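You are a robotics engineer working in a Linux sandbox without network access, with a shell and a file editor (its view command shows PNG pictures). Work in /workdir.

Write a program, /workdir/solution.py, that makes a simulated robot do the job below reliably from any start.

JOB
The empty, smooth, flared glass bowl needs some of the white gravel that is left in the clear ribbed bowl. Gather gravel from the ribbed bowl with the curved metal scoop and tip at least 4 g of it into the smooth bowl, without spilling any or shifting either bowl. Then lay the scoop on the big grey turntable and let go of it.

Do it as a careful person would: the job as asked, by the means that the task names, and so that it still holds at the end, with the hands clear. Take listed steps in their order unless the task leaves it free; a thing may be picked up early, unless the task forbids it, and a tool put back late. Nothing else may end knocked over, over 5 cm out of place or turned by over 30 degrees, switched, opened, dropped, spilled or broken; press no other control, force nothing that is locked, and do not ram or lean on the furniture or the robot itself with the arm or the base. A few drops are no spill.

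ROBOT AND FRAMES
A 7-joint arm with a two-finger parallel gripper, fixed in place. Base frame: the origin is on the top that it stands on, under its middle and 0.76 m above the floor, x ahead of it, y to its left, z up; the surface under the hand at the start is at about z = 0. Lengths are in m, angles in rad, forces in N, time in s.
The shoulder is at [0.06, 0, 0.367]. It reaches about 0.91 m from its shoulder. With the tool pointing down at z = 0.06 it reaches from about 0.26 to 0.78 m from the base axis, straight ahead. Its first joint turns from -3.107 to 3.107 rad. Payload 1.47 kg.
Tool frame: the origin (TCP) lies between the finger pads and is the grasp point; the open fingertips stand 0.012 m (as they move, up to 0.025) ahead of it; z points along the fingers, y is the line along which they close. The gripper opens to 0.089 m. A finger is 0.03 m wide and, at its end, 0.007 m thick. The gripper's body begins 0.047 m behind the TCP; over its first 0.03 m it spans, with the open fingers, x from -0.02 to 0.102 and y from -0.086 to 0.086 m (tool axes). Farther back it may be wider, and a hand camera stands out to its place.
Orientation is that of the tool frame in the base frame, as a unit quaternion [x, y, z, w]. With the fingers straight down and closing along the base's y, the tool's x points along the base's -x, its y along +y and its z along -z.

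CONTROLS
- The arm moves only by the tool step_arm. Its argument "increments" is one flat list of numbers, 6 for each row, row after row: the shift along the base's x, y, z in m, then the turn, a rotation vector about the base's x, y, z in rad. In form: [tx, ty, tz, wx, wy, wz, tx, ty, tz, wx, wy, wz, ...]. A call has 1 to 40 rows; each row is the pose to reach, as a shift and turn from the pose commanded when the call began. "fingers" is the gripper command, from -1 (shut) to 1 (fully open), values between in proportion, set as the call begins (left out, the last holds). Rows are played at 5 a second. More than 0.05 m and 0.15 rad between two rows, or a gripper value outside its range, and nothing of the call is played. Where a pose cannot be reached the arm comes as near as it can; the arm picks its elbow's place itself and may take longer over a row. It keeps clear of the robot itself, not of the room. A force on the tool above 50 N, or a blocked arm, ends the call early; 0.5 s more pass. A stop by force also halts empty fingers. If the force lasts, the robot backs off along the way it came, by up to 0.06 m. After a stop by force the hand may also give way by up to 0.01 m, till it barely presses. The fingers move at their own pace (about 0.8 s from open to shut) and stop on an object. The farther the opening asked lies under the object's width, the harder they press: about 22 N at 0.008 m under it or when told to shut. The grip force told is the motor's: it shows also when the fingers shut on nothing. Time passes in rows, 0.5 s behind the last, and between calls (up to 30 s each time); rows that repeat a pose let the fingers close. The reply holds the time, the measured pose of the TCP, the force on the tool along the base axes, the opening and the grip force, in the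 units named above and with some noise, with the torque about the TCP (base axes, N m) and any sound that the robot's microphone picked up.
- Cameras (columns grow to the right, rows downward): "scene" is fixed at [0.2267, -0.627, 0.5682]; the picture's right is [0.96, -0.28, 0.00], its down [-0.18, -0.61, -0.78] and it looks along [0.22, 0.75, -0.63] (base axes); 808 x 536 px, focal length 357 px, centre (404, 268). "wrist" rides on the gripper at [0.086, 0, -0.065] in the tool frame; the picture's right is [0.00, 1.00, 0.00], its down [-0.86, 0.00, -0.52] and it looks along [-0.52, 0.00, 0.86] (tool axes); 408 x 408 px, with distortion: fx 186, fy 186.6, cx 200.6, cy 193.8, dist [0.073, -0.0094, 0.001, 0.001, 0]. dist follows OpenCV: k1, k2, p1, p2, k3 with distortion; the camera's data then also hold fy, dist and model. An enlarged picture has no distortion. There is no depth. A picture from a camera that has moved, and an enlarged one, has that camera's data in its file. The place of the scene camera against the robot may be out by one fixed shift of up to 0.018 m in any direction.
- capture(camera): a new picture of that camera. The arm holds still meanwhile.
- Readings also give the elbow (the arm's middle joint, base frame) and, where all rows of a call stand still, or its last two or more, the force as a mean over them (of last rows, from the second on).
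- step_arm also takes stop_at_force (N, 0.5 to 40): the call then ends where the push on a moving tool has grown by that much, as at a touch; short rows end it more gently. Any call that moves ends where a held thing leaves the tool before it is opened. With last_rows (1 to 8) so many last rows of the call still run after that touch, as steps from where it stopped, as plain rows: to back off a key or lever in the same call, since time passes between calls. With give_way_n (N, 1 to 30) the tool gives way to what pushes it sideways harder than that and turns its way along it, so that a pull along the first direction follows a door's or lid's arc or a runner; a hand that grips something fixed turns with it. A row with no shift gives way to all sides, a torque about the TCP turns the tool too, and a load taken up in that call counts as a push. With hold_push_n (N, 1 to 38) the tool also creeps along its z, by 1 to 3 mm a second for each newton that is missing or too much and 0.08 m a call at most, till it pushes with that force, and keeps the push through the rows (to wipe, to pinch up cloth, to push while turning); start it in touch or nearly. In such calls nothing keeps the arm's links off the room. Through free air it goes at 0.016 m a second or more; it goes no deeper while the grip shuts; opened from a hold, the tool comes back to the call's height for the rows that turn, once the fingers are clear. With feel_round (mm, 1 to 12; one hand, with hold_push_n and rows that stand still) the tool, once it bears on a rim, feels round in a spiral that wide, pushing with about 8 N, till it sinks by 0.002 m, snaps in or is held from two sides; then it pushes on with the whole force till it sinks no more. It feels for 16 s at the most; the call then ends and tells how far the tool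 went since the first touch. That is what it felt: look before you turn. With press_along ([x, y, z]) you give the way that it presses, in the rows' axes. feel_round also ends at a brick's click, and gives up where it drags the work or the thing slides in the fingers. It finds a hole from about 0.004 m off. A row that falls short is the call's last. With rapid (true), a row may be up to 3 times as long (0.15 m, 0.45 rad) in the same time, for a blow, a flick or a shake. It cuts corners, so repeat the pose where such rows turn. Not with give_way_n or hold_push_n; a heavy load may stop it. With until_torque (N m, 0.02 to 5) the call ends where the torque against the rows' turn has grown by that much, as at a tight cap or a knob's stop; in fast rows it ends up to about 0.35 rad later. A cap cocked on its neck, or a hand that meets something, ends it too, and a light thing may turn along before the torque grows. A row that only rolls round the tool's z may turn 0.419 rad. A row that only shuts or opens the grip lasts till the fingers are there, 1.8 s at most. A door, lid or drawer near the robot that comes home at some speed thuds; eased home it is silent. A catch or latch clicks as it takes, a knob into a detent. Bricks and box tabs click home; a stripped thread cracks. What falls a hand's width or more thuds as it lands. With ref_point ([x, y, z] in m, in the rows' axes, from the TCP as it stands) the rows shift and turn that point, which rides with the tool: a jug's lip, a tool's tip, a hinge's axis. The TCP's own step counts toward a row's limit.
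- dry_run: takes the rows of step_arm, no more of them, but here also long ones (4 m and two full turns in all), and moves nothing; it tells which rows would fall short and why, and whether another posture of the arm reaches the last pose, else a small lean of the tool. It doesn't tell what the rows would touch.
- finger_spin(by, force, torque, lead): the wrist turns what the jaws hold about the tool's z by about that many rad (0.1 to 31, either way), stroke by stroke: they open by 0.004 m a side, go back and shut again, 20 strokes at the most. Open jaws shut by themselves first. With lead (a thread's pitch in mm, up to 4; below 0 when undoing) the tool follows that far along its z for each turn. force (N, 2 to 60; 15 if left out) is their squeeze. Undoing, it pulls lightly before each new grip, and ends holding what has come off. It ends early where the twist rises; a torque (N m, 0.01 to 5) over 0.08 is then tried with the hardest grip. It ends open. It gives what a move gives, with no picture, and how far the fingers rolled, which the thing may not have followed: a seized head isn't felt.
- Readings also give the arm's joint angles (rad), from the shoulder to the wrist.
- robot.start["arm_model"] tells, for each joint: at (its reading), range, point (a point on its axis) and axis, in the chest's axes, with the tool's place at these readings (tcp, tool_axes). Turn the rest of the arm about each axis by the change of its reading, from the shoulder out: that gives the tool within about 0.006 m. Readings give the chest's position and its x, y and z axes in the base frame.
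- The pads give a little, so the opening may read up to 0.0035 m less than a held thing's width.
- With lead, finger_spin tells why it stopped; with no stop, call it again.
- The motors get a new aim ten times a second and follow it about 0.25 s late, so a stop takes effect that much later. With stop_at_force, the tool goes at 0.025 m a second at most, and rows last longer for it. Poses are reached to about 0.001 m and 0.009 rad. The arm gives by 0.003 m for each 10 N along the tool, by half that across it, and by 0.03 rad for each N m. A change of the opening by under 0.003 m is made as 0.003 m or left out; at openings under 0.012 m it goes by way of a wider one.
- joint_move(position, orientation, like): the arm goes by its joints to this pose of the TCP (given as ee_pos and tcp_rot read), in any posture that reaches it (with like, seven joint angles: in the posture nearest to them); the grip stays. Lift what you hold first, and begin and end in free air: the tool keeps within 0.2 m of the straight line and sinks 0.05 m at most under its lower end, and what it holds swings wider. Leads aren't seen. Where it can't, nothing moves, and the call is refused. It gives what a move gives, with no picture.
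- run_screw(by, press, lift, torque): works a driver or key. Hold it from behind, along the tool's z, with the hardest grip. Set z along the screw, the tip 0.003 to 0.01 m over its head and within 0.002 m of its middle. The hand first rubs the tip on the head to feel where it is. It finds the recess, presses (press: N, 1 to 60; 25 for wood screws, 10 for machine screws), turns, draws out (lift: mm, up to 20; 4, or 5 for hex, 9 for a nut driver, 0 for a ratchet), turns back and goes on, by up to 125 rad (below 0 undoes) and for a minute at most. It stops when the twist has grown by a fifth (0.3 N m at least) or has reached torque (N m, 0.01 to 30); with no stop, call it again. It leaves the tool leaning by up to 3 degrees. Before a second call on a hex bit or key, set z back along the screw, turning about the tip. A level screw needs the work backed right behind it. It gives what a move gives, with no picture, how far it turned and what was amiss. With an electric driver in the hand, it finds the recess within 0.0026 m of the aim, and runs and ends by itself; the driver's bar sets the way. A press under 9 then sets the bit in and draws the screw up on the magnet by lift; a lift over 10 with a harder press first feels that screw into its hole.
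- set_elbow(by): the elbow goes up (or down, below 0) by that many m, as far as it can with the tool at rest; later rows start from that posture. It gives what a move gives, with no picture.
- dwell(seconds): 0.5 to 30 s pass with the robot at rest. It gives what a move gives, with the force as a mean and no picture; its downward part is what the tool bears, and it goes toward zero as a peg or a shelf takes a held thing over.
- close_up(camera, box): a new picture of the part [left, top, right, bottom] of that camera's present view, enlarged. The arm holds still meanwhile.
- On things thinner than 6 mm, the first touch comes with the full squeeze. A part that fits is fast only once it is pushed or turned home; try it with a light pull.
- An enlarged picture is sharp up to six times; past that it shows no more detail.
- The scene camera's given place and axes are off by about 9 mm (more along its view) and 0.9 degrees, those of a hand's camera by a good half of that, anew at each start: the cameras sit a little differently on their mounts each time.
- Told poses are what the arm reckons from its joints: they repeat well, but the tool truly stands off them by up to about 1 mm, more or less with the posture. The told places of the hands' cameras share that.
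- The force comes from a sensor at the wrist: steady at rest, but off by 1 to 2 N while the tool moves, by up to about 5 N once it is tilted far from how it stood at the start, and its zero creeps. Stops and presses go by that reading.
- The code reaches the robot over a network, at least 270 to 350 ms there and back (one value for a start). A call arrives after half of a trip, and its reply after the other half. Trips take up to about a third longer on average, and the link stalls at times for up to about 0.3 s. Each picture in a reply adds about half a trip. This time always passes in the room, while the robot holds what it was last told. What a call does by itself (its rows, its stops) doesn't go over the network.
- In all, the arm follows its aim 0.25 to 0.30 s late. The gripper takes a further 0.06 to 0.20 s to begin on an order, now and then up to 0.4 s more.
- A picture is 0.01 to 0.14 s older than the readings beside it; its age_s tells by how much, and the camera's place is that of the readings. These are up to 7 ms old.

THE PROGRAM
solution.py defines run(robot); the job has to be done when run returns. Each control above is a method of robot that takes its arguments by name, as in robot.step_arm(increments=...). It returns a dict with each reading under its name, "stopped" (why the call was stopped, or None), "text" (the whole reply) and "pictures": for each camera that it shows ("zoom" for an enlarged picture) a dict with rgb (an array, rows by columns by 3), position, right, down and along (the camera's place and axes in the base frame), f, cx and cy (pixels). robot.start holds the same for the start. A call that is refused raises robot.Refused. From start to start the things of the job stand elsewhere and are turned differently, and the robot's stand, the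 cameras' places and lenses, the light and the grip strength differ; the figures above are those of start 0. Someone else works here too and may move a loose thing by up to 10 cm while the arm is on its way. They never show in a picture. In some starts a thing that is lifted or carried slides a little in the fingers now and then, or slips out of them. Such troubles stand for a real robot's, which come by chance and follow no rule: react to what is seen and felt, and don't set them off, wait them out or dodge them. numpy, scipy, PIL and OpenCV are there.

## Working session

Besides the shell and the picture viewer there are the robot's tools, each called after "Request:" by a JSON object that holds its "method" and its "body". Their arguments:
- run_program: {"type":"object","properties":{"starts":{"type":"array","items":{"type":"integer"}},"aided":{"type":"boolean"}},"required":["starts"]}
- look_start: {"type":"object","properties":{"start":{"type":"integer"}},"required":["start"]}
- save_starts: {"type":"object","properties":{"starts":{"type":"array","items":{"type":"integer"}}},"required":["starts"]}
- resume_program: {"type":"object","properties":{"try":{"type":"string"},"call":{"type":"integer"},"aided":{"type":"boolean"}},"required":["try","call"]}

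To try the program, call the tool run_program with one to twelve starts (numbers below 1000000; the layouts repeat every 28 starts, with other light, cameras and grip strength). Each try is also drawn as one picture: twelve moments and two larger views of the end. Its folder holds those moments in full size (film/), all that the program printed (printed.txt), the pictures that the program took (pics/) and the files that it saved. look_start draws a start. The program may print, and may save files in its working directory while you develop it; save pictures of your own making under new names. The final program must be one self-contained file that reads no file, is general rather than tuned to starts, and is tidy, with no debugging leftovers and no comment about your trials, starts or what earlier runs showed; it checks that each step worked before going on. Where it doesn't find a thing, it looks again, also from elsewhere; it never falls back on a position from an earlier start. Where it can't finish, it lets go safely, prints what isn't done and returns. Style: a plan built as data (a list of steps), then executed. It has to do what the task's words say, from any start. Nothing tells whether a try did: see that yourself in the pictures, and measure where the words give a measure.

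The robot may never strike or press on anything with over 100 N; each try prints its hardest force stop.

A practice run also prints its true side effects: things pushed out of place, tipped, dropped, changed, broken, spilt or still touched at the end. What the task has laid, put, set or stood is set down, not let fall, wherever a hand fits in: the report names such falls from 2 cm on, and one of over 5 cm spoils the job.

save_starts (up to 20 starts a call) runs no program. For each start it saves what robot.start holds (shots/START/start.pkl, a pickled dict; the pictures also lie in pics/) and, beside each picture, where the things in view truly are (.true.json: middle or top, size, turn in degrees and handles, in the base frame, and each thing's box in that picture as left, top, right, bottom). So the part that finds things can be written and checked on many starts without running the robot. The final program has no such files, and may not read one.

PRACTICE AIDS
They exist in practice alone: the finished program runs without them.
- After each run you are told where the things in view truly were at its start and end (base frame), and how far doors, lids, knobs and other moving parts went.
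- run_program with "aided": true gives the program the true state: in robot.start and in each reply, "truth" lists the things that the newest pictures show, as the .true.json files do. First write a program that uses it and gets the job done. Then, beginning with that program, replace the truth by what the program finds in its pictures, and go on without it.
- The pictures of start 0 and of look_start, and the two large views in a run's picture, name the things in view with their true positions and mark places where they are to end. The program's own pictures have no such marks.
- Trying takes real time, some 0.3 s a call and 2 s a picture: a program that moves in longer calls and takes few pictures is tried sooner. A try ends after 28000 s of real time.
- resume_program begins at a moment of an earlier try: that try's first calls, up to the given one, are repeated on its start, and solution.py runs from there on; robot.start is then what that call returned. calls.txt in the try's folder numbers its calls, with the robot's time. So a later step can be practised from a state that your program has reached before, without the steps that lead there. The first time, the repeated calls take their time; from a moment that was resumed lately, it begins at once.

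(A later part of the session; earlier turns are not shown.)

```bash
cd /workdir/dev; ls; wc -l p*.py; cat build.sh; cat p5_job.py
```

```text
base.py
build.sh
data.py
dbg.py
drv.py
dry.py
e1.py
e10.py
e2.py
e3.py
e4.py
e5.py
e6.py
e7.py
e8.py
e9.py
eyes_truth.py
fake.py
fit_scoop.py
kin.py
lg.sh
lib.py
mont.py
only_survey.py
ortho.py
p1_geom.py
p2_old.py
p2_vision.py
p3_plan.py
p4_legs.py
p5_job.py
p5_old.py
rec.py
solution_018.py
solution_038.py
solution_043.py
sub.py
t_blade.py
t_cal.py
t_cam.py
t_clear.py
t_col.py
t_far.py
t_find.py
t_grip.py
t_kin.py
t_legs.py
t_loc.py
t_loc2.py
t_marg.py
t_peb.py
t_peb2.py
t_pres.py
t_pres2.py
t_pres3.py
t_reach.py
t_reach2.py
t_roll.py
t_sim.py
t_slide.py
t_stroke.py
t_turn.py
x_drop.py
x_grip.py
x_slide.py
  151 p1_geom.py
  249 p2_old.py
  361 p2_vision.py
  249 p3_plan.py
  158 p4_legs.py
  506 p5_job.py
  313 p5_old.py
 1987 total
#!/bin/bash
cd /workdir/dev; cat p1_geom.py p3_plan.py p4_legs.py p2_vision.py p5_job.py "$@" > ../solution.py; python3 -m py_compile ../solution.py && wc -l ../solution.py


# ---------------------------------------------------------------- moving

SLOW, GENTLE, STEADY, BRISK, FAST = (0.007, 0.045), (0.013, 0.07), (0.016, 0.065), (0.03, 0.12), (0.042, 0.135)


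def finger_command(gap):
    return float(np.clip(2 * gap / OPEN - 1, -1, 1))


class Arm:
    """The robot's moves, each of them checked."""

    def __init__(self, robot):
        self.robot = robot
        self.reading = robot.start
        self.kinematics = Kinematics(robot.start)
        self.holding = None

    @property
    def joints(self):
        return np.array(self.reading["joint angles"])

    @property
    def tool(self):
        return pose(Rotation.from_quat(self.reading["tcp_rot"]).as_matrix(), self.reading["ee_pos"])

    @property
    def balls(self):
        return SCOOP_BALLS if self.holding else FINGER_BALLS

    def has(self, hold):
        return hold.gaps[0] < self.reading["finger_gap"] < hold.gaps[1]

    def note(self, reading):
        self.reading = reading
        if self.holding and not self.has(self.holding):
            self.holding = None
            raise ScoopLost("the scoop has left the fingers")

    def try_rows(self, aims, **options):
        """Go through the tool poses, and tell whether the last one was reached."""
        for first in range(0, len(aims), 40):
            now = self.tool
            rows = [np.r_[aim[:3, 3] - now[:3, 3], Rotation.from_matrix(aim[:3, :3] @ now[:3, :3].T).as_rotvec()]
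                    for aim in aims[first:first + 40]]
            self.note(self.robot.step_arm(increments=np.ravel(rows).tolist(), **options))
            if self.reading["stopped"]:
                return False
        return np.linalg.norm(Kinematics.miss(self.tool[None], aims[-1])) < 0.012

    def try_keys(self, keys, grip, pace, **options):
        """Go from where the tool is to the first key, and on along the others."""
        aims = pose_steps(self.tool, key_pose(keys[0]) @ grip, *np.ravel(pace)[:2]) + key_steps(keys, grip, pace)
        return self.try_rows(aims, **options)

    def along(self, keys, grip, pace, **options):
        if not self.try_keys(keys, grip, pace, **options):
            raise Failed(f"the arm stopped short ({self.reading['stopped'] or 'out of reach'})")

    def rise_to(self, height):
        aim = self.tool
        if aim[2, 3] < height:
            aim[2, 3] = height
            self.try_rows(pose_steps(self.tool, aim, *BRISK))

    def open_to(self, gap):
        self.holding = None
        self.try_rows([self.tool], fingers=finger_command(gap))

    def close(self, hold):
        self.open_to(0)
        if not self.has(hold):
            raise Failed("the fingers missed the scoop")
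        self.holding = hold

    def swing(self, last, piece=0.9):
        """Go by the joints to a posture, in pieces short enough to keep to the straight line between the postures."""
        first = self.joints
        count = int(np.ceil(np.abs(last - first).max() / piece))
        for joints in np.linspace(first, last, count + 1)[1:]:
            tool = self.kinematics.forward(joints[None])[0][0]
            try:
                self.note(self.robot.joint_move(position=tool[:3, 3].tolist(), like=joints.tolist(),
                                                orientation=Rotation.from_matrix(tool[:3, :3]).as_quat().tolist()))
            except self.robot.Refused:
                if piece > 0.3:
                    self.swing(joints, piece / 4)
                elif not self.try_rows(pose_steps(self.tool, tool, *BRISK)):
                    raise Failed("the arm found no way there")
            if self.reading["stopped"]:
                raise Failed(f"the arm was stopped ({self.reading['stopped']})")

    def travel(self, goal, room):
        """Go to a posture if there is a clear way, and tell whether there was."""
        way = self.kinematics.way(self.joints, goal, room, self.balls)
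        for posture in way or []:
            self.swing(posture)
        return way is not None


# ---------------------------------------------------------------- the job

# A look is (the place looked at, the camera's height, the ways that it may face).
SURVEY = ([(0.62 * heading(way), 0.56, way + rad([0, 20, -20])) for way in rad([20, -25, 65])]
          + [(far * heading(rad(way)), 0.56, AZIMUTHS[::2])
             for far, way in ((0.75, 45), (0.75, 0), (0.42, 40), (0.42, -45), (0.45, 90), (0.42, 0), (0.75, 80))])
CARRY_TURNS = rad(np.arange(-120, 121, 20))
ROOMY = 0.35
CLEAR_HEIGHT = 0.26


class Job:
    """What is known of the table, and the steps of the job."""

    def __init__(self, robot):
        self.arm = Arm(robot)
        self.kinematics = self.arm.kinematics
        self.eyes = Eyes(self.arm)
        self.places = {}
        self.sought = set(THINGS)
        self.load = 0
        self.grams_seen = 0.0
        self.grams_added = 0.0
        self.short_strokes = 0

    # What is known

    @property
    def room(self):
        return Room(self.places, self.eyes.scene_camera)

    @property
    def served(self):
        """Whether the smooth bowl holds enough, with a margin for pebbles miscounted."""
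        return self.grams_seen + self.grams_added >= 1.25 * WANTED_GRAMS

    @property
    def laid(self):
        return (not self.arm.holding and SCOOP not in self.sought
                and np.linalg.norm(self.places[SCOOP][:2] - self.places[TURNTABLE]) < 0.05)

    @property
    def needs_scoop(self):
        return not self.arm.holding and not (self.served and self.laid)

    @property
    def needs_stroke(self):
        return not self.served and not self.load

    @property
    def sits_well(self):
        """Whether the scoop has slid so little that it is safe in the fingers for a stroke and the tipping."""
        ahead, _, droop, _, roll = np.abs(self.eyes.slide)
        return ahead < 0.014 and droop < rad(11) and roll < rad(13)

    def floor_at(self, place):
        on_turntable = TURNTABLE in self.places and np.linalg.norm(place[:2] - self.places[TURNTABLE]) < TURNTABLE.radius
        return TURNTABLE.height if on_turntable else 0.0

    def scoop_key(self, height):
        scoop = self.places[SCOOP]
        return level_key(scoop[:2], scoop[2], self.floor_at(scoop) + height)

    # Getting about

    def routes(self, grip, legs, starts=None, tries=30):
        """Clear routes through the legs, from one of the starting keys or else from where the arm is."""
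        joints, room = self.arm.joints, self.room
        if starts is None:
            routes = [Route(grip, joints, joints, pose_key(self.arm.tool @ np.linalg.inv(grip)), 1.0)]
        else:
            routes = routes_from(self.kinematics, room, grip, starts, joints, tries)
        for leg in legs:
            routes = extend_routes(self.kinematics, room, routes, leg)
        return routes

    def grip_as_seen(self, roll):
        """The working grip as the scoop now sits in it, for a hand that makes up for so much of the scoop's roll."""
        slide = self.eyes.slide
        return np.linalg.inv(axis_in_tool(slide[None])[0] @ rolled(roll - slide[4]) @ LIP_FROM_AXIS)

    def upright_routes(self, legs, starts=None):
        """Routes for the scoop as it sits in the fingers. The hand undoes as much of its roll as it has room for."""
        roll, best = self.eyes.slide[4], []
        for share in (0, 0.5, 1):
            grip = self.grip_as_seen(roll - share * np.clip(roll, -rad(20), rad(20)))
            best = max(best, self.routes(grip, legs, starts), key=ease_of)
            if ease_of(best) > 0.2:
                break
        return best

    def begin(self, routes):
        """Travel to the start of the best route that can be got to, and return that route."""
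        for route in routes[:8]:
            if self.arm.travel(route.first, self.room):
                return route
        raise Failed("there is no clear way")

    def look_at(self, place, height=0.42, ways=AZIMUTHS[::2]):
        """Point the hand's camera down at a place, with the fingers and a held scoop out of the line of sight."""
        way, back = (part.ravel() for part in np.meshgrid(ways, [0, 0.1, 0.2]))
        turns = turn(2, way) @ leaning_tool(rad(-5 if self.arm.holding else 25) + np.arctan2(back, height))
        cameras = np.c_[place[:2] - back[:, None] * heading(way), np.full(len(way), height)]
        joints, which, _ = self.kinematics.postures(pose(turns, cameras - turns @ WRIST_CAMERA), self.room, 12)
        ease = self.kinematics.free_ease(joints, self.room, self.arm.balls)
        worth = np.minimum(ease, 0.8) - 0.1 * np.linalg.norm(joints - self.arm.joints, axis=1) - 2 * back[which]
        return any(self.arm.travel(joints[i], self.room) for i in np.argsort(-worth)[:6] if ease[i] > 0)

    # Looking

    def see(self, thing, leeway=np.inf):
        """Bring a thing's place up to date, and return the view.

        It is a failure if the thing has moved by more than the leeway, or isn't seen although its place is in sight.
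        """
        view, before = self.eyes.table_view(), self.places[thing]
        floor, least = (self.floor_at(before), 0.5) if thing is SCOOP else (0.0, 0.25)
        place = self.eyes.follow(view, thing, before, least, floor)
        if place is None:
            if view.share_seen(outline_at(thing, before, floor)) < least:
                return view
            self.sought.add(thing)
            raise Failed(f"the {thing.name} isn't seen where it was")
        self.places[thing] = place
        if np.linalg.norm(place[:2] - before[:2]) + 0.1 * np.abs(wrap(place[2:3] - before[2:3])).sum() > leeway:
            if not self.load:
                self.sought.add(thing)
            raise Failed(f"the {thing.name} has moved")
        return view

    def see_from_above(self, thing):
        if not self.look_at(self.places[thing]):
            raise Failed(f"the {thing.name} can't be looked at")
        return self.see(thing)

    def looks(self, leads):
        """Where to look: where the sought things were last seen, then all over the table, following up leads."""
        yield from [(self.places[thing], 0.48) for thing in THINGS if thing in self.sought and thing in self.places]
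        for i, look in enumerate(SURVEY):
            yield look
            for thing in THINGS:
                if i >= 2 and thing in self.sought and thing in leads:
                    yield leads.pop(thing)[0], 0.48

    def find_things(self):
        self.arm.rise_to(CLEAR_HEIGHT if self.places else 0.4)
        leads = {}
        for look in self.looks(leads):
            if self.look_at(*look):
                view = self.eyes.table_view()
                for thing in [thing for thing in THINGS if thing in self.sought]:
                    place, agreement = self.eyes.identify(view, thing, self.floor_at)
                    if agreement >= thing.sure:
                        self.places[thing] = place
                        self.sought.remove(thing)
                    elif agreement > leads.get(thing, (None, 0.8 * thing.sure))[1]:
                        leads[thing] = place, agreement
            if not self.sought:
                return
        raise Failed("not seen: " + ", ".join(thing.name for thing in THINGS if thing in self.sought))

    # Taking the scoop

    def lower_hand(self, hold, height, opening):
        grip = rolled_grip(hold.grip, hold.roll * np.sign(self.places[SCOOP][3]))
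        self.arm.along([self.scoop_key(height)], grip, STEADY, stop_at_force=8, fingers=finger_command(opening))

    def grasp(self, hold):
        """From over the scoop, bring the open fingers down round it, looking on the way, and shut them."""
        for height, opening in ((0.05, OPEN), (0.0, hold.opening)):
            self.see(SCOOP, leeway=0.025)
            self.lower_hand(hold, height, opening)
        self.arm.close(hold)

    def keep_if_square(self):
        """Look at the scoop that has just been gripped, and let it go again unless it sits well."""
        self.eyes.slide = np.zeros(5)
        if not (self.eyes.watch_blade(self.eyes.view()) and self.sits_well):
            self.arm.open_to(OPEN)
        return self.arm.holding is not None

    def taking_routes(self):
        floor = self.floor_at(self.places[SCOOP])
        return self.routes(WORKING_GRIP, [down_and_up(floor, CARRY_HEIGHT)], [self.scoop_key(HOVER)], tries=100)

    def present_scoop(self):
        """If the working hold has no room where the scoop lies, turn and shift the scoop on the table."""
        scoop = self.places[SCOOP]
        if self.floor_at(scoop) or any(route.ease > ROOMY for route in self.taking_routes()):
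            return
        legs = [down_and_up(0, 0.006), slide_along(better_rests(self.kinematics, self.room, scoop[:2], scoop[2]))]
        ways = [(route.worth - 0.06 * i, i, route) for i, hold in enumerate(TURNING_HOLDS)
                for route in self.routes(hold.grip, legs, [self.scoop_key(HOVER)])[:1]]
        if not ways:
            return
        _, i, route = max(ways)
        hold, keys = TURNING_HOLDS[i], self.begin([route]).legs[1]
        self.grasp(hold)
        self.arm.along(keys[1:-1], hold.grip, STEADY)
        self.places[SCOOP] = scoop_place(keys[-1])
        self.arm.open_to(hold.opening)
        self.arm.along(keys[-1:], hold.grip, BRISK)
        self.arm.open_to(OPEN)

    def take_scoop(self):
        """Shut the fingers on the scoop, with the hand rolled the other way if it doesn't sit well, and lift it."""
        routes = self.taking_routes()
        onward = routes
        for leg in [] if self.served else self.gravel_legs(AZIMUTHS)[:2]:
            onward = extend_routes(self.kinematics, self.room, onward, leg)
        self.begin([route for route in onward if route.ease > ROOMY][:4] + routes)
        self.grasp(WORKING_HOLD)
        if not self.keep_if_square():
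            self.places[SCOOP][3] *= -1
            self.lower_hand(WORKING_HOLD, 0.0, OPEN)
            self.arm.close(WORKING_HOLD)
            if not self.keep_if_square():
                raise Failed("the scoop sits badly in the fingers")
        self.arm.along([with_height(self.scoop_key(0), 0.13)], WORKING_GRIP, STEADY)

    # Moving the gravel

    def gravel_legs(self, turns):
        ribbed, flared = self.places[RIBBED], self.places[FLARED]
        return [go_over(ribbed, turns), stroke_through(ribbed, deeper=0.004 * min(self.short_strokes, 2)),
                go_over(flared, CARRY_TURNS), tip_into(flared)]

    def bring_scoop(self):
        """Bring the scoop level over the gravel: straight there, or else in a posture that has more room."""
        routes = self.upright_routes(self.gravel_legs(AZIMUTHS))
        if ease_of(routes) < ROOMY:
            starts = [carry_key(self.places[RIBBED], way) for way in AZIMUTHS]
            routes = max(routes, self.upright_routes(self.gravel_legs([0]), starts), key=ease_of)
        route = self.begin(routes)
        if not np.allclose(*route.legs[0]):
            self.arm.along(route.legs[0], route.grip, FAST)
        self.see(RIBBED, leeway=0.025)

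    def gather(self):
        """Draw the scoop through the top of the gravel, gently enough to leave the bowl in its place."""
        if not self.sits_well:
            raise Failed("the scoop has slid in the fingers")
        route = self.begin(self.upright_routes(self.gravel_legs(rad([0, 10, -10]))))
        keys, grip = route.legs[1], route.grip
        self.load = 1
        self.arm.along(keys[:4], grip, [FAST, BRISK, SLOW])
        if not self.arm.try_keys(keys[3:5], grip, SLOW, stop_at_force=7):
            stuck = pose_key(self.arm.tool @ np.linalg.inv(grip))
            keys[4:6, :2] = stuck[:2]
            keys[4:6, 2] += 0.005
        self.arm.along(keys[4:], grip, [GENTLE, GENTLE, STEADY, STEADY])
        self.load = self.eyes.count_load()
        if not self.load:
            self.short_strokes += 1
            raise Failed("the scoop came up empty")

    def tip_over(self, bowl):
        """Carry the gravel level to a bowl, and tip it in from just over the rim."""
        before = self.places[bowl]
        route = self.begin(self.upright_routes([go_over(before, CARRY_TURNS), tip_into(before)]))
        keys, grip = route.legs[1], route.grip
        self.arm.along([route.legs[0][0], *keys[:3]], grip, BRISK)
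        self.see(bowl, leeway=0.02)
        keys[:, :2] += self.places[bowl] - before
        self.arm.along([*keys[2:5], *[keys[4]] * 3], grip, BRISK)
        for _ in range(2):
            if not self.eyes.count_load():
                break
            self.arm.try_rows([key_pose(with_height(keys[4], keys[4, 2] + up)) @ grip for up in (0.015, 0, 0.015, 0, 0, 0)])
        self.load = 0
        self.arm.along(keys[5:], grip, BRISK)

    def tip(self):
        """Tip the load into the smooth bowl. A heap has a good quarter more pebbles than show."""
        grams = 1.25 * PEBBLE_GRAMS * self.load
        self.tip_over(FLARED)
        self.grams_added += grams

    def tip_back(self):
        self.tip_over(RIBBED)

    def measure(self):
        view = self.see_from_above(FLARED)
        self.grams_seen = PEBBLE_GRAMS * self.eyes.count_pebbles(view, self.places[FLARED])
        self.grams_added = 0.0
        if not self.served:
            self.short_strokes += 1
            raise Failed(f"only about {self.grams_seen:.0f} g show in the smooth bowl")

    # Putting the scoop down

    def set_down(self, middle, azimuths):
        """Lower the level scoop till it touches, open the fingers and draw the hand up."""
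        floor, grip = self.floor_at(middle), self.grip_as_seen(roll=0)
        legs = [lower_onto(middle, floor, azimuths)]
        routes = self.routes(grip, legs)
        if ease_of(routes) < ROOMY:
            starts = [level_key(middle, way, CARRY_HEIGHT) for way in azimuths]
            routes = max(routes, self.routes(grip, legs, starts), key=ease_of)
        start, over, key, _ = self.begin(routes).legs[0]
        self.arm.along([start, over, with_height(key, floor + 0.03)], grip, [FAST, BRISK])
        if floor:
            self.see(TURNTABLE, leeway=0.02)
        self.arm.try_keys([with_height(key, floor - 0.008)], grip, SLOW, stop_at_force=3)
        if (self.arm.tool @ np.linalg.inv(grip))[2, 3] > floor + 0.018:
            raise Failed("the scoop met something on the way down")
        self.places[SCOOP] = scoop_place(key)
        self.arm.open_to(OPEN)
        self.arm.rise_to(CLEAR_HEIGHT)

    def lay_scoop(self):
        self.set_down(self.places[TURNTABLE], AZIMUTHS)

    def put_back(self):
        self.set_down(self.places[SCOOP][:2], self.places[SCOOP][2:3])

    def check_scoop(self):
        self.see_from_above(SCOOP)
        if not self.laid:
            raise Failed("the scoop doesn't lie on the turntable")

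    # When something has gone wrong

    def recover(self, trouble):
        """Draw the hand up. Unless it has the scoop in the working hold, open it and count the scoop as lost."""
        if isinstance(trouble, ScoopLost):
            self.places[SCOOP] = np.r_[self.arm.tool[:2, 3], 0, 0]
        if self.arm.holding is WORKING_HOLD:
            self.arm.rise_to(0.2)
            return
        self.load = 0
        self.sought.add(SCOOP)
        self.arm.open_to(max(self.arm.reading["finger_gap"] + 0.01, 0.05))
        self.arm.rise_to(CLEAR_HEIGHT)
        self.arm.open_to(OPEN)


@dataclass(frozen=True)
class Step:
    """A step of the plan: it is done where it is needed, and may fail so many times before the job is given up."""
    aim: str
    action: callable
    needed: callable = lambda job: True
    tries: int = 4


PLAN = [
    Step("tip the gravel back, to be free to look round", Job.tip_back, lambda job: job.load and job.sought),
    Step("put the scoop back, to take it anew", Job.put_back,
         lambda job: job.arm.holding and job.needs_stroke and not job.sits_well),
    Step("find the things", Job.find_things, lambda job: job.sought, tries=2),
    Step("turn the scoop to the hand", Job.present_scoop, lambda job: job.needs_scoop),
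    Step("take the scoop", Job.take_scoop, lambda job: job.needs_scoop, tries=7),
    Step("bring the scoop to the ribbed bowl", Job.bring_scoop, lambda job: job.needs_stroke, tries=5),
    Step("gather gravel from the ribbed bowl", Job.gather, lambda job: job.needs_stroke, tries=6),
    Step("tip the gravel into the smooth bowl", Job.tip, lambda job: job.load),
    Step("see whether the smooth bowl needs more", Job.measure, lambda job: not job.served),
    Step("lay the scoop on the turntable", Job.lay_scoop, lambda job: job.arm.holding),
    Step("see that the smooth bowl holds enough", Job.measure, lambda job: job.grams_added),
    Step("see that the scoop lies on the turntable", Job.check_scoop),
]
GIVING_UP = [
    Step("tip the gravel back", Job.tip_back, lambda job: job.load),
    Step("lay the scoop on the turntable", Job.lay_scoop, lambda job: job.arm.holding),
    Step("put the scoop back on the table", Job.put_back, lambda job: job.arm.holding),
]


def carry_out(job, steps):
    """Do the steps that are still needed, in their order, up to the first that fails. Return that one, or None."""
    troubles = Failed, job.arm.robot.Refused
    for step in steps:
        try:
            if step.needed(job):
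                step.action(job)
        except troubles as trouble:
            print(f"Could not {step.aim}: {trouble}.")
            try:
                job.recover(trouble)
            except troubles as further:
                with suppress(*troubles):
                    job.recover(further)
            return step
    return None


def give_up(job):
    for step in GIVING_UP:
        carry_out(job, [step])
    if not job.served:
        print(f"Not done: only about {job.grams_seen:.0f} g of gravel were seen in the smooth bowl.")
    if not job.laid:
        print("Not done: the scoop has not been seen to lie on the turntable.")


def run(robot):
    job, failures = Job(robot), []
    while all(failures.count(step) < step.tries for step in PLAN):
        failed = carry_out(job, PLAN)
        if failed is None:
            print(f"Done: about {job.grams_seen:.0f} g of gravel show in the smooth bowl, and the scoop lies on the turntable.")
            return
        failures.append(failed)
    give_up(job)
```

```bash
cd /workdir/dev; cat p1_geom.py p3_plan.py p4_legs.py
```

```text
from contextlib import suppress
from dataclasses import dataclass
from functools import partial

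import cv2
import numpy as np
from scipy.optimize import least_squares
from scipy.spatial.transform import Rotation

rad = np.radians


class Failed(Exception):
    """A step didn't work."""


class ScoopLost(Failed):
    """The scoop is no longer in the fingers."""


# ---------------------------------------------------------------- the things

@dataclass(frozen=True)
class Thing:
    """A thing's size and looks.

    Its outline has to agree with a picture by sure to be recognised, and by near to be followed to a new place.
    grain bounds how grainy its middle looks.
    """
    name: str
    radius: float
    height: float
    sure: float
    near: float
    grain: tuple = None


RIBBED = Thing("ribbed bowl", 0.107, 0.087, 0.65, 0.72, (0.025, 1.0))
FLARED = Thing("smooth bowl", 0.089, 0.093, 0.8, 0.66)
TURNTABLE = Thing("turntable", 0.118, 0.027, 0.6, 0.6, (0.0, 0.015))
SCOOP = Thing("scoop", 0.11, 0.035, 0.77, 0.69)
THINGS = (RIBBED, TURNTABLE, FLARED, SCOOP)

PEBBLE_RADIUS = 0.004
PEBBLE_GRAMS = 0.85
WANTED_GRAMS = 4.0

# Scoop frame: x from the handle to the lip, z up, origin under the middle of its length.
SCOOP_LIP = np.array([0.1095, 0.0, 0.0])
HANDLE_HEIGHT = 0.025
# On a flat top the scoop lies rolled to one side or the other.
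RESTING_ROLL = rad(9)


# ---------------------------------------------------------------- poses

def turn(axis, angle):
    """Rotation matrices about the x (0), y (1) or z (2) axis."""
    angle = np.asarray(angle, float)
    i, j = (axis + 1) % 3, (axis + 2) % 3
    out = np.zeros(angle.shape + (3, 3))
    out[..., axis, axis] = 1
    out[..., i, i] = out[..., j, j] = np.cos(angle)
    out[..., j, i] = np.sin(angle)
    out[..., i, j] = -np.sin(angle)
    return out


def pose(rotation, position):
    out = np.zeros(np.shape(rotation)[:-2] + (4, 4))
    out[..., :3, :3] = rotation
    out[..., :3, 3] = position
    out[..., 3, 3] = 1
    return out


def carry_points(frame, points):
    """Points given in a frame, in that frame's parent."""
    return points @ np.swapaxes(frame[..., :3, :3], -1, -2) + frame[..., None, :3, 3]


def heading(angle):
    return np.stack([np.cos(angle), np.sin(angle)], -1)


def wrap(angle):
    return (angle + np.pi) % (2 * np.pi) - np.pi


def leaning_tool(lean):
    """Tool axes with the camera on the +x side and the fingers leaning that way from straight down."""
    return turn(1, -lean) @ np.diag([1.0, -1.0, -1.0])


def key_pose(key):
    """A key is (x, y, z, azimuth, forward tilt, leftward tilt): the pose of the scoop's lip."""
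    key = np.asarray(key, float)
    side = np.arctan2(key[..., 5], key[..., 4])
    tilt = np.hypot(key[..., 4], key[..., 5])
    return pose(turn(2, key[..., 3] + side) @ turn(1, tilt) @ turn(2, -side), key[..., :3])


def grip_at(x, z, lean):
    """The tool's pose in the lip's frame when its TCP is at (x, z) of the scoop."""
    return pose(leaning_tool(lean), np.array([x, 0.0, z]) - SCOOP_LIP)


def rolled(angle):
    return pose(turn(0, angle), np.zeros(3))


LIP_FROM_AXIS = pose(np.eye(3), SCOOP_LIP - [0, 0, HANDLE_HEIGHT])


def rolled_grip(grip, angle):
    """A grip that is rolled about the handle's axis."""
    return np.linalg.inv(LIP_FROM_AXIS) @ rolled(angle) @ LIP_FROM_AXIS @ grip


def key_steps(keys, grip, pace):
    """Tool poses along one or many lines of keys. A pace is the longest (shift, turn) of a step; each stretch may have its own."""
    keys = np.asarray(keys, float)
    out = []
    for i, (shift, angle) in enumerate(np.broadcast_to(pace, (keys.shape[-2] - 1, 2))):
        a, b = keys[..., i, :], keys[..., i + 1, :]
        probe = key_pose(np.linspace(a, b, 9)) @ grip
        length = max(8 * np.linalg.norm(np.diff(probe[..., :3, 3], axis=0), axis=-1).max(),
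                     np.linalg.norm((b - a)[..., :3], axis=-1).max())
        swing = 8 * np.linalg.norm(np.diff(probe[..., :3, :3], axis=0), axis=(-2, -1)).max() / np.sqrt(2)
        count = max(1, int(np.ceil(max(length / shift, swing / angle))))
        out += [key_pose(a + (b - a) * k / count) @ grip for k in range(1, count + 1)]
    return out


def pose_key(frame):
    """The key of a pose of the lip."""
    up = frame[:3, 2]
    way, tilt = np.arctan2(up[1], up[0]), np.arccos(np.clip(up[2], -1, 1))
    level = turn(2, way) @ turn(1, -tilt) @ turn(2, -way) @ frame[:3, :3]
    azimuth = np.arctan2(level[1, 0], level[0, 0])
    return np.r_[frame[:3, 3], azimuth, tilt * heading(way - azimuth)]


def pose_steps(first, last, shift, angle):
    """Poses on the straight way from the first to the last, no farther apart than shift and angle."""
    move = last[:3, 3] - first[:3, 3]
    spin = Rotation.from_matrix(last[:3, :3] @ first[:3, :3].T).as_rotvec()
    count = max(1, int(np.ceil(max(np.linalg.norm(move) / shift, np.linalg.norm(spin) / angle))))
    return [pose(Rotation.from_rotvec(share * spin).as_matrix() @ first[:3, :3], first[:3, 3] + share * move)
            for share in np.arange(1, count + 1) / count]


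# ---------------------------------------------------------------- the arm and the room

# Balls (x, y, z, radius) in the tool frame that cover the hand, its camera, the last link and the fingers' knuckles.
HAND_BALLS = np.array([
    [0, 0.03, -0.07, 0.026], [0, -0.03, -0.07, 0.026], [0, 0, -0.115, 0.045],
    [-0.043, 0, -0.118, 0.03], [0.092, 0, -0.075, 0.025],
    [0, 0, -0.165, 0.05], [0, 0, -0.24, 0.058], [0, 0.062, -0.05, 0.018], [0, -0.062, -0.05, 0.018]])
CAMERA_BALL = 4
FINGER_BALLS = np.array([[0, 0.035, 0, 0.025], [0, -0.035, 0, 0.025]])
WRIST_RADIUS = 0.058
LINK_RADIUS = 0.065


def gap_to_segment(points, a, b):
    ab = (b - a)[:, None]
    t = np.clip(((points - a[:, None]) * ab).sum(-1) / (ab * ab).sum(-1), 0, 1)
    return np.linalg.norm(points - a[:, None] - t[..., None] * ab, axis=-1)


def gap_to_prism(side, above):
    """Distance to an upright solid, from how far a point is beside it and above it."""
    return np.hypot(np.maximum(side, 0), np.maximum(above, 0)) + np.minimum(np.maximum(side, above), 0)


class Room:
    """What the arm has to keep off: its stand, the table, the round things and the clutter behind them."""

    def __init__(self, places, scene_camera):
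        self.places = {thing: place for thing, place in places.items() if thing is not SCOOP}
        self.scene_camera = scene_camera
        self.row = None
        if RIBBED in places and TURNTABLE in places:
            along = places[TURNTABLE] - places[RIBBED]
            along = along / np.linalg.norm(along)
            back = np.array([-along[1], along[0]])
            self.row = (places[TURNTABLE], along, back * np.sign(back @ places[TURNTABLE]))

    def stand_gap(self, points):
        x, y, z = np.moveaxis(points, -1, 0)
        plate = gap_to_prism(gap_to_prism(np.abs(x) - 0.14, np.abs(y - 0.045) - 0.17), z - 0.1)
        return np.minimum(plate, np.hypot(x + 0.1, y - 0.17) - 0.035)

    def gap_on_table(self, points):
        """How far points on the table are from the things, the stand and the bounds of the free strip."""
        xy = points[..., :2]
        origin, along, back = self.row
        behind = (xy - origin) @ back
        gaps = [np.linalg.norm(xy - place, axis=-1) - thing.radius for thing, place in self.places.items()]
        return np.min(gaps + [self.stand_gap(points), 0.42 + behind, -behind, 0.16 - (xy - origin) @ along], axis=0)

    def gap(self, points):
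        xy, z = points[..., :2], points[..., 2]
        gaps = [z, self.stand_gap(points), np.linalg.norm(points - self.scene_camera, axis=-1) - 0.06]
        for thing, place in self.places.items():
            gaps.append(gap_to_prism(np.linalg.norm(xy - place, axis=-1) - thing.radius, z - thing.height))
        if self.row is None:
            far = np.linalg.norm(xy, axis=-1)
            gaps += [z - 0.25, gap_to_prism(0.55 - far, z - 0.42), 0.69 - far]
        else:
            origin, along, back = self.row
            past, behind = (xy - origin) @ along, (xy - origin) @ back
            gaps += [gap_to_prism(0.12 - behind, z - 0.13), gap_to_prism(0.16 - behind, z - 0.24),
                     gap_to_prism(0.13 - past, z - 0.05), 0.42 - behind,
                     gap_to_prism(gap_to_prism(0.1 - behind, 0.2 - past), z - 0.45)]
        return np.min(gaps, axis=0)


class Kinematics:
    """The arm's model, for many postures at once. It follows a path with the least joint motion."""

    def __init__(self, start):
        model = start["arm_model"]
        chest = pose(np.array(start["chest axes"]).T, start["chest position"])
        self.zero = np.array(model["at"])
        self.low, self.high = np.array(model["range"]).T
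        self.points = carry_points(chest, np.array(model["point"]))
        self.axes = np.array(model["axis"]) @ chest[:3, :3].T
        self.axes /= np.linalg.norm(self.axes, axis=1, keepdims=True)
        self.cross = np.swapaxes(np.cross(self.axes[:, None], np.eye(3)), 1, 2)
        self.tool = chest @ pose(Rotation.from_matrix(np.array(model["tool_axes"]).T).as_matrix(), model["tcp"])

    def forward(self, joints):
        angle = (joints - self.zero)[..., None, None]
        spins = np.eye(3) + np.sin(angle) * self.cross + (1 - np.cos(angle)) * (self.cross @ self.cross)
        rotation, shift = np.tile(np.eye(3), (len(joints), 1, 1)), np.zeros((len(joints), 3))
        points, axes = [], []
        for i in range(7):
            points.append(rotation @ self.points[i] + shift)
            axes.append(rotation @ self.axes[i])
            rotation = rotation @ spins[:, i]
            shift = points[-1] - rotation @ self.points[i]
        return pose(rotation, shift) @ self.tool, np.stack(points, 1), np.stack(axes, 1)

    @staticmethod
    def miss(tool, aim):
        spin = aim[..., :3, :3] @ np.swapaxes(tool[:, :3, :3], 1, 2)
        axis = np.stack([spin[:, 2, 1] - spin[:, 1, 2], spin[:, 0, 2] - spin[:, 2, 0], spin[:, 1, 0] - spin[:, 0, 1]], 1)
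        size = np.linalg.norm(axis, axis=1, keepdims=True) + 1e-9
        angle = np.arctan2(size, np.trace(spin, axis1=1, axis2=2)[:, None] - 1)
        return np.concatenate([aim[..., :3, 3] - tool[:, :3, 3], 0.3 * angle * axis / size], 1)

    def approach(self, joints, aim, rounds):
        for _ in range(rounds):
            tool, points, axes = self.forward(joints)
            jacobian = np.concatenate([np.cross(axes, tool[:, None, :3, 3] - points), 0.3 * axes], 2)
            square = np.swapaxes(jacobian, 1, 2) @ jacobian + 1e-4 * np.eye(6)
            step = (jacobian @ np.linalg.solve(square, self.miss(tool, aim)[..., None]))[..., 0]
            step /= np.maximum(1, np.abs(step).max(1, keepdims=True) / 0.5)
            joints = np.clip(joints + step, self.low, self.high)
        return joints

    def ease(self, joints, aim, room):
        """How much room to spare each posture has at the aim: 0 is none, 1 is plenty."""
        tool, points, axes = self.forward(joints)
        shoulder, elbow, wrist = points[:, 1], points[:, 3], points[:, 5]
        ends = np.concatenate([carry_points(tool, HAND_BALLS[:, :3]),
                               np.stack([wrist + 0.03 * axes[:, 5], wrist - 0.03 * axes[:, 5]], 1)], 1)
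        radii = np.r_[HAND_BALLS[:, 3], WRIST_RADIUS, WRIST_RADIUS]
        links = np.stack([elbow + t * (wrist - elbow) for t in (0, 0.25, 0.5, 0.75)], 1)
        foot = shoulder - [0, 0, 0.27]
        own = np.minimum(gap_to_segment(ends, foot, shoulder), gap_to_segment(ends, shoulder, elbow))
        forearm = gap_to_segment(ends[:, [CAMERA_BALL]], elbow, wrist)[:, 0]
        return np.min([
            (room.gap(ends) - radii).min(1) / 0.02,
            (room.gap(links).min(1) - LINK_RADIUS) / 0.05,
            ((own - radii).min(1) - 0.085) / 0.04,
            (gap_to_segment(links[:, 2:], foot, shoulder).min(1) - 0.085 - LINK_RADIUS) / 0.04,
            (forearm - 0.085) / 0.03,
            (np.minimum(joints - self.low, self.high - joints).min(1) - 0.08) / 0.3,
            (joints[:, 3] - 0.6) / 0.35,
            (elbow[:, 2] - 0.33) / 0.08,
            (0.003 - np.linalg.norm(self.miss(tool, aim), axis=1)) / 0.002], axis=0)

    def free_ease(self, joints, room, load):
        """The ease in free air, where the balls that stand for the fingers or their load count too."""
        tool, points, _ = self.forward(joints)
        balls = carry_points(tool, load[:, :3])
        shoulder, elbow, wrist = points[:, 1], points[:, 3], points[:, 5]
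        own = np.min([gap_to_segment(balls, a, b) for a, b in
                      ((shoulder - [0, 0, 0.27], shoulder), (shoulder, elbow), (elbow, wrist))], axis=0)
        return np.min([self.ease(joints, tool, room), ((room.gap(balls) - load[:, 3]).min(1) - 0.02) / 0.03,
                       ((own - load[:, 3]).min(1) - 0.09) / 0.04], axis=0)

    def line_ease(self, first, last, room, load):
        """The least ease on straight lines in joint space; a tight end doesn't count against its line."""
        first, last = np.broadcast_arrays(first, last)
        share = np.linspace(0, 1, int(np.abs(last - first).max() / 0.12) + 3)[:, None, None]
        ease = self.free_ease((first + share * (last - first)).reshape(-1, 7), room, load).reshape(len(share), -1)
        return (ease + np.maximum(0, 0.4 - np.minimum(ease[0], ease[-1]))).min(0)

    def way(self, first, last, room, load):
        """Postures that lead from the first to the last one, straight or by way of a high one."""
        if self.line_ease(first[None], last[None], room, load)[0] > 0.2:
            return [last]
        random = np.random.default_rng(1)
        vias = first + random.uniform(0.2, 0.8, (1500, 1)) * (last - first)
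        vias += random.normal(size=(1500, 7)) * random.uniform(0.1, 0.9, (1500, 1))
        vias = vias[self.free_ease(vias, room, load) > 0.7]
        vias = vias[np.argsort(np.linalg.norm(vias - first, axis=1) + np.linalg.norm(vias - last, axis=1))]
        for some in (vias[:40], vias[40:160]):
            if len(some):
                clear = np.minimum(self.line_ease(first, some, room, load), self.line_ease(some, last, room, load))
                if clear.max() > 0.2:
                    return [some[np.argmax(clear > 0.2)], last]
        return None

    def follow(self, joints, aims, room):
        """The last postures, the least ease on the way, and how far the joints went."""
        ease, travel = np.full(len(joints), np.inf), np.zeros(len(joints))
        for aim in aims:
            moved = self.approach(joints, aim, 2)
            step = np.abs(moved - joints).max(1)
            joints, travel = moved, travel + step
            ease = np.min([ease, self.ease(joints, aim, room), (0.6 - step) / 0.25], axis=0)
        return joints, ease, travel

    def postures(self, aims, room, tries=40):
        """Distinct clear postures at each of the aims, with the index of their aim and their ease."""
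        which = np.repeat(np.arange(len(aims)), tries)
        spread = np.random.default_rng(0).uniform(-1, 1, (len(which), 7))
        joints = np.array([0, 0.3, 0, 1.9, 0, 0.5, 0]) + spread * [0.9, 0.6, 1.2, 0.8, 2.8, 1.6, 2.8]
        joints[:, 0] += np.arctan2(aims[which, 1, 3], aims[which, 0, 3])
        joints = self.approach(np.clip(joints, self.low, self.high), aims[which], 25)
        ease = self.ease(joints, aims[which], room)
        keep = distinct(np.flatnonzero(ease > 0), ease, np.c_[which, np.round(joints / 0.7)])
        return joints[keep], which[keep], ease[keep]


def distinct(indices, worth, kinds):
    """The best index of each kind, best first."""
    indices = indices[np.argsort(-worth[indices], kind="stable")]
    return indices[np.sort(np.unique(kinds[indices], axis=0, return_index=True)[1])]


@dataclass
class Route:
    """A way for the scoop in a grip through some legs: the first and last posture, and the keys of each leg."""
    grip: np.ndarray
    first: np.ndarray
    last: np.ndarray
    key: np.ndarray
    ease: float
    cost: float = 0.0
    legs: tuple = ()

    @property
    def worth(self):
        return min(self.ease, 1.0) - self.cost


def ease_of(routes):
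    return routes[0].ease if routes else -1.0


def routes_from(kinematics, room, grip, keys, near, tries=30):
    """Routes that begin at the keys in any clear posture; those far from the posture near cost more."""
    keys = np.array(keys)
    joints, which, ease = kinematics.postures(key_pose(keys) @ grip, room, tries)
    return [Route(grip, q, q, keys[i], e, 0.05 * np.linalg.norm(q - near)) for q, i, e in zip(joints, which, ease)]


def extend_routes(kinematics, room, routes, leg, width=60):
    """Go on from each route by each option of a leg, and keep the best of those that are clear.

    leg(key) lists its options as (cost, keys), all with the same number of keys.
    """
    options = [(route, *option) for route in routes for option in leg(route.key)]
    if not options:
        return []
    grip = routes[0].grip
    keys = np.array([np.vstack([route.key, line]) for route, _, line in options])
    joints = np.array([route.last for route, *_ in options])
    ease, travel = np.array([route.ease for route, *_ in options]), np.zeros(len(options))
    alive = np.arange(len(options))
    for i in range(keys.shape[1] - 1):
        aims = key_steps(keys[alive, i:i + 2], grip, (0.05, 0.16))
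        joints[alive], spare, moved = kinematics.follow(joints[alive], aims, room)
        ease[alive] = np.minimum(ease[alive], spare)
        travel[alive] += moved
        alive = alive[ease[alive] > 0]
        if not len(alive):
            return []
    longer = [Route(grip, route.first, joints[i], keys[i, -1], ease[i], route.cost + cost + 0.015 * travel[i],
                    route.legs + (keys[i],))
              for i in alive for route, cost, _ in [options[i]]]
    kinds = np.c_[np.round(keys[alive, -1, 3:] / 0.1), np.round(joints[alive] / 0.7)]
    best = distinct(np.arange(len(longer)), np.array([route.worth for route in longer]), kinds)
    return [longer[i] for i in best[:width]]


# ---------------------------------------------------------------- the scoop's paths

OPEN = 0.089


@dataclass(frozen=True)
class Hold:
    """A way to take the scoop.

    It has the tool's pose in the lip's frame, how far the hand rolls with the resting scoop, the opening before,
    and the gaps that the fingers shut to.
    """
    grip: np.ndarray
    roll: float = 0.0
    opening: float = OPEN
    gaps: tuple = (0.05, 0.08)


def turning_hold(x, lean, roll, side=0, **options):
    """A hold at x along the scoop; with a roll of 180 the camera is on the handle's side."""
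    axis = np.array([x, 0, HANDLE_HEIGHT]) - SCOOP_LIP
    axes = turn(0, rad(side)) @ leaning_tool(rad(lean)) @ turn(2, rad(roll))
    return Hold(pose(axes, axis - (0.009 if side else 0.007 if lean else 0.003) * axes[:, 2]), **options)


# The round handle pivots between flat pads. So the working hold takes the scoop across the back of its blade,
# where it balances, and square to the rim, so that the squeeze doesn't twist it out.
WORKING_GRIP = grip_at(-0.003, 0.03, rad(47))
WORKING_HOLD = Hold(WORKING_GRIP, RESTING_ROLL)
# Holds that only serve to turn the scoop on the table, the best first.
TURNING_HOLDS = (
    [turning_hold(0.01, lean, roll) for lean, roll in ((0, 0), (25, 0), (0, 180), (-25, 180))]
    + [turning_hold(-0.085, lean, roll, opening=0.055, gaps=(0.014, 0.025))
       for lean, roll in ((25, 0), (0, 0), (-20, 180), (0, 180), (45, 0), (-40, 180))]
    + [turning_hold(-0.08, 0, roll, side, opening=0.04, gaps=(0.014, 0.025)) for side in (20, -20) for roll in (0, 180)])
SCOOP_BALLS = np.c_[carry_points(np.linalg.inv(WORKING_GRIP), np.array([[x, 0, 0.018] for x in (-0.025, -0.065, -0.11, -0.2)])),
                    [0.04, 0.04, 0.055, 0.025]]
SCOOP_CORNERS = np.array([[0, 0, 0], [-0.02, 0.038, 0], [-0.02, -0.038, 0], [-0.075, 0.038, 0], [-0.075, -0.038, 0],
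                          [-0.13, 0.038, 0], [-0.13, -0.038, 0], [-0.175, 0, 0], [-0.22, 0, 0]])
HOVER = 0.09
CARRY_HEIGHT = 0.16
CARRY_TILT = rad(-4)
AZIMUTHS = rad(np.arange(-180, 180, 15))

# Ways of the edge that cuts through the top of the gravel, as (past the bowl's middle, height, tilt).
STEEP_CUT = [(-0.03, 0.078, 66), (-0.03, 0.038, 66), (0.02, 0.034, 60), (0.045, 0.043, 36), (0.055, 0.065, 15)]
SLANT_CUT = [(-0.03, 0.078, 55), (-0.03, 0.038, 55), (0.02, 0.034, 50), (0.045, 0.043, 33), (0.055, 0.065, 14)]
SIDE_CUT = [(-0.03, 0.078, 70), (-0.025, 0.039, 70), (0.02, 0.036, 64), (0.04, 0.05, 48), (0.05, 0.075, 26)]
# A stroke is (cost, its bearing to the left of the scoop, its cut). Sideways strokes reach farther.
STROKES = [(0, 0, STEEP_CUT), (0.1, 0, SLANT_CUT)] + [(0.006 * abs(side), side, SIDE_CUT) for side in (35, -35, 47, -47)]
# The way of the edge that the gravel runs over, as (tilt, height).
TIPPING = [(0, 0.16), (40, 0.135), (80, 0.105), (125, 0.09)]


def level_key(middle, azimuth, height):
    """The key of a level scoop whose middle is at the given place."""
    return np.r_[middle + SCOOP_LIP[0] * heading(azimuth), height, azimuth, 0, 0]


def scoop_place(key):
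    return np.r_[key[:2] - SCOOP_LIP[0] * heading(key[3]), key[3], 0]


def carry_key(lip, azimuth):
    return np.r_[lip, CARRY_HEIGHT, azimuth, CARRY_TILT, 0]


def with_height(key, height):
    return np.r_[key[:2], height, key[3:]]


def clears_base(first, last):
    return np.linalg.norm(np.linspace(first[:2], last[:2]), axis=1).min() > 0.2


def go_over(place, turns):
    """The leg that takes the level scoop straight over a place, turning it by one of the turns."""
    return lambda key: [(0.05 * abs(by), [carry_key(place, key[3] + by)]) for by in turns if clears_base(key, place)]


def lower_onto(middle, floor, azimuths):
    """The leg that takes the scoop over a place, sets it down level there, and raises the hand."""
    return lambda key: [(0.05 * abs(by), [level_key(middle, key[3] + by, height) for height in (0.135, floor, 0.135)])
                        for by in wrap(azimuths - key[3]) if clears_base(key, middle)]


def edge_key(edge, point, azimuth, tilt, side):
    """The key that puts a point of the blade's edge at a point of the room, with the scoop tilted toward a bearing."""
    attitude = np.r_[azimuth, rad(tilt) * heading(side)]
    return np.r_[point - key_pose(np.r_[0, 0, 0, attitude])[:3, :3] @ edge, attitude]


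def stroke_through(bowl, deeper):
    """The leg that draws the scoop through the gravel and lifts it out level."""
    def leg(key):
        azimuth, options = key[3], []
        for cost, side, cut in STROKES:
            sine, way = np.sin(rad(side)), azimuth + rad(side)
            edge = np.array([-0.024 * sine ** 2, 0.039 * sine, 0.007 + 0.019 * sine ** 2])
            keys = [edge_key(edge, np.r_[bowl + past * heading(way), height - deeper], azimuth, tilt, rad(side))
                    for past, height, tilt in cut]
            out = np.r_[bowl + 0.06 * heading(azimuth), 0.115, azimuth, 0, 0]
            options.append((cost, [with_height(keys[0], 0.125), *keys, out, carry_key(out[:2], azimuth)]))
        return options
    return leg


def tip_into(bowl):
    """The leg that tips the scoop over a bowl, ahead or to a side, and then lifts it away."""
    def leg(key):
        options = []
        for side in rad([0, 35, -35, 60, -60]):
            edge = np.array([-0.008, 0.033 * np.sin(side), 0.028])
            for drift in rad([0, 45, -45]):
                keys = [edge_key(edge, np.r_[bowl, height], key[3] + drift * (tilt / TIPPING[-1][0]) ** 2, tilt, side)
                        for tilt, height in TIPPING]
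                options.append((0.1 * abs(side) + 0.05 * abs(drift), [*keys, with_height(keys[-1], 0.16)]))
        return options
    return leg


def down_and_up(low, high):
    """The leg that lowers the scoop, or the hand that is to take it, and raises it again."""
    return lambda key: [(0, [with_height(key, low), with_height(key, high)])]


def slide_keys(middle, azimuth, shift, by):
    """The scoop's way just over the table, as it shifts and turns about its middle."""
    return np.array([level_key(middle + np.sqrt(share) * shift, azimuth + share * by, 0.006)
                     for share in np.linspace(0, 1, 9) ** 1.5])


def better_rests(kinematics, room, middle, azimuth):
    """Near ways over the table, as (cost, keys), that end where the working grip has plenty of room."""
    shifts = [np.zeros(2)] + [far * heading(way) for far in (0.04, 0.08, 0.13, 0.19) for way in AZIMUTHS[::2]]
    moves = [(shift, by) for shift in shifts for by in rad(np.arange(-180, 181, 20))]
    ways = np.array([slide_keys(middle, azimuth, *move) for move in moves])
    points = carry_points(key_pose(ways), SCOOP_CORNERS)
    gaps = room.gap_on_table(points).min(2)
    free = np.flatnonzero((gaps.min(1) > np.minimum(gaps[:, 0] - 0.003, 0.018)) & (gaps[:, -1] > 0.035))
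    if not len(free):
        return []
    rests = key_pose([with_height(ways[i, -1], 0) for i in free]) @ WORKING_GRIP
    joints, which, ease = kinematics.postures(rests, room, tries=10)
    lifts = [pose(np.eye(3), [0, 0, height]) @ rests[which] for height in np.linspace(0, CARRY_HEIGHT, 4)[1:]]
    best = np.zeros(len(free))
    np.maximum.at(best, which, np.minimum(ease, kinematics.follow(joints, lifts, room)[1]))
    costs = [(2 * np.linalg.norm(moves[i][0]) + 0.08 * abs(moves[i][1]) + 1 - min(spare, 1), i)
             for i, spare in zip(free, best) if spare > 0.6]
    return [(cost, ways[i]) for cost, i in sorted(costs)[:60]]


def slide_along(ways):
    """The leg that moves the scoop along one of the ways, sets it down and raises the hand."""
    return lambda key: [(cost, [*way, with_height(way[-1], 0), with_height(way[-1], HOVER)]) for cost, way in ways]
```

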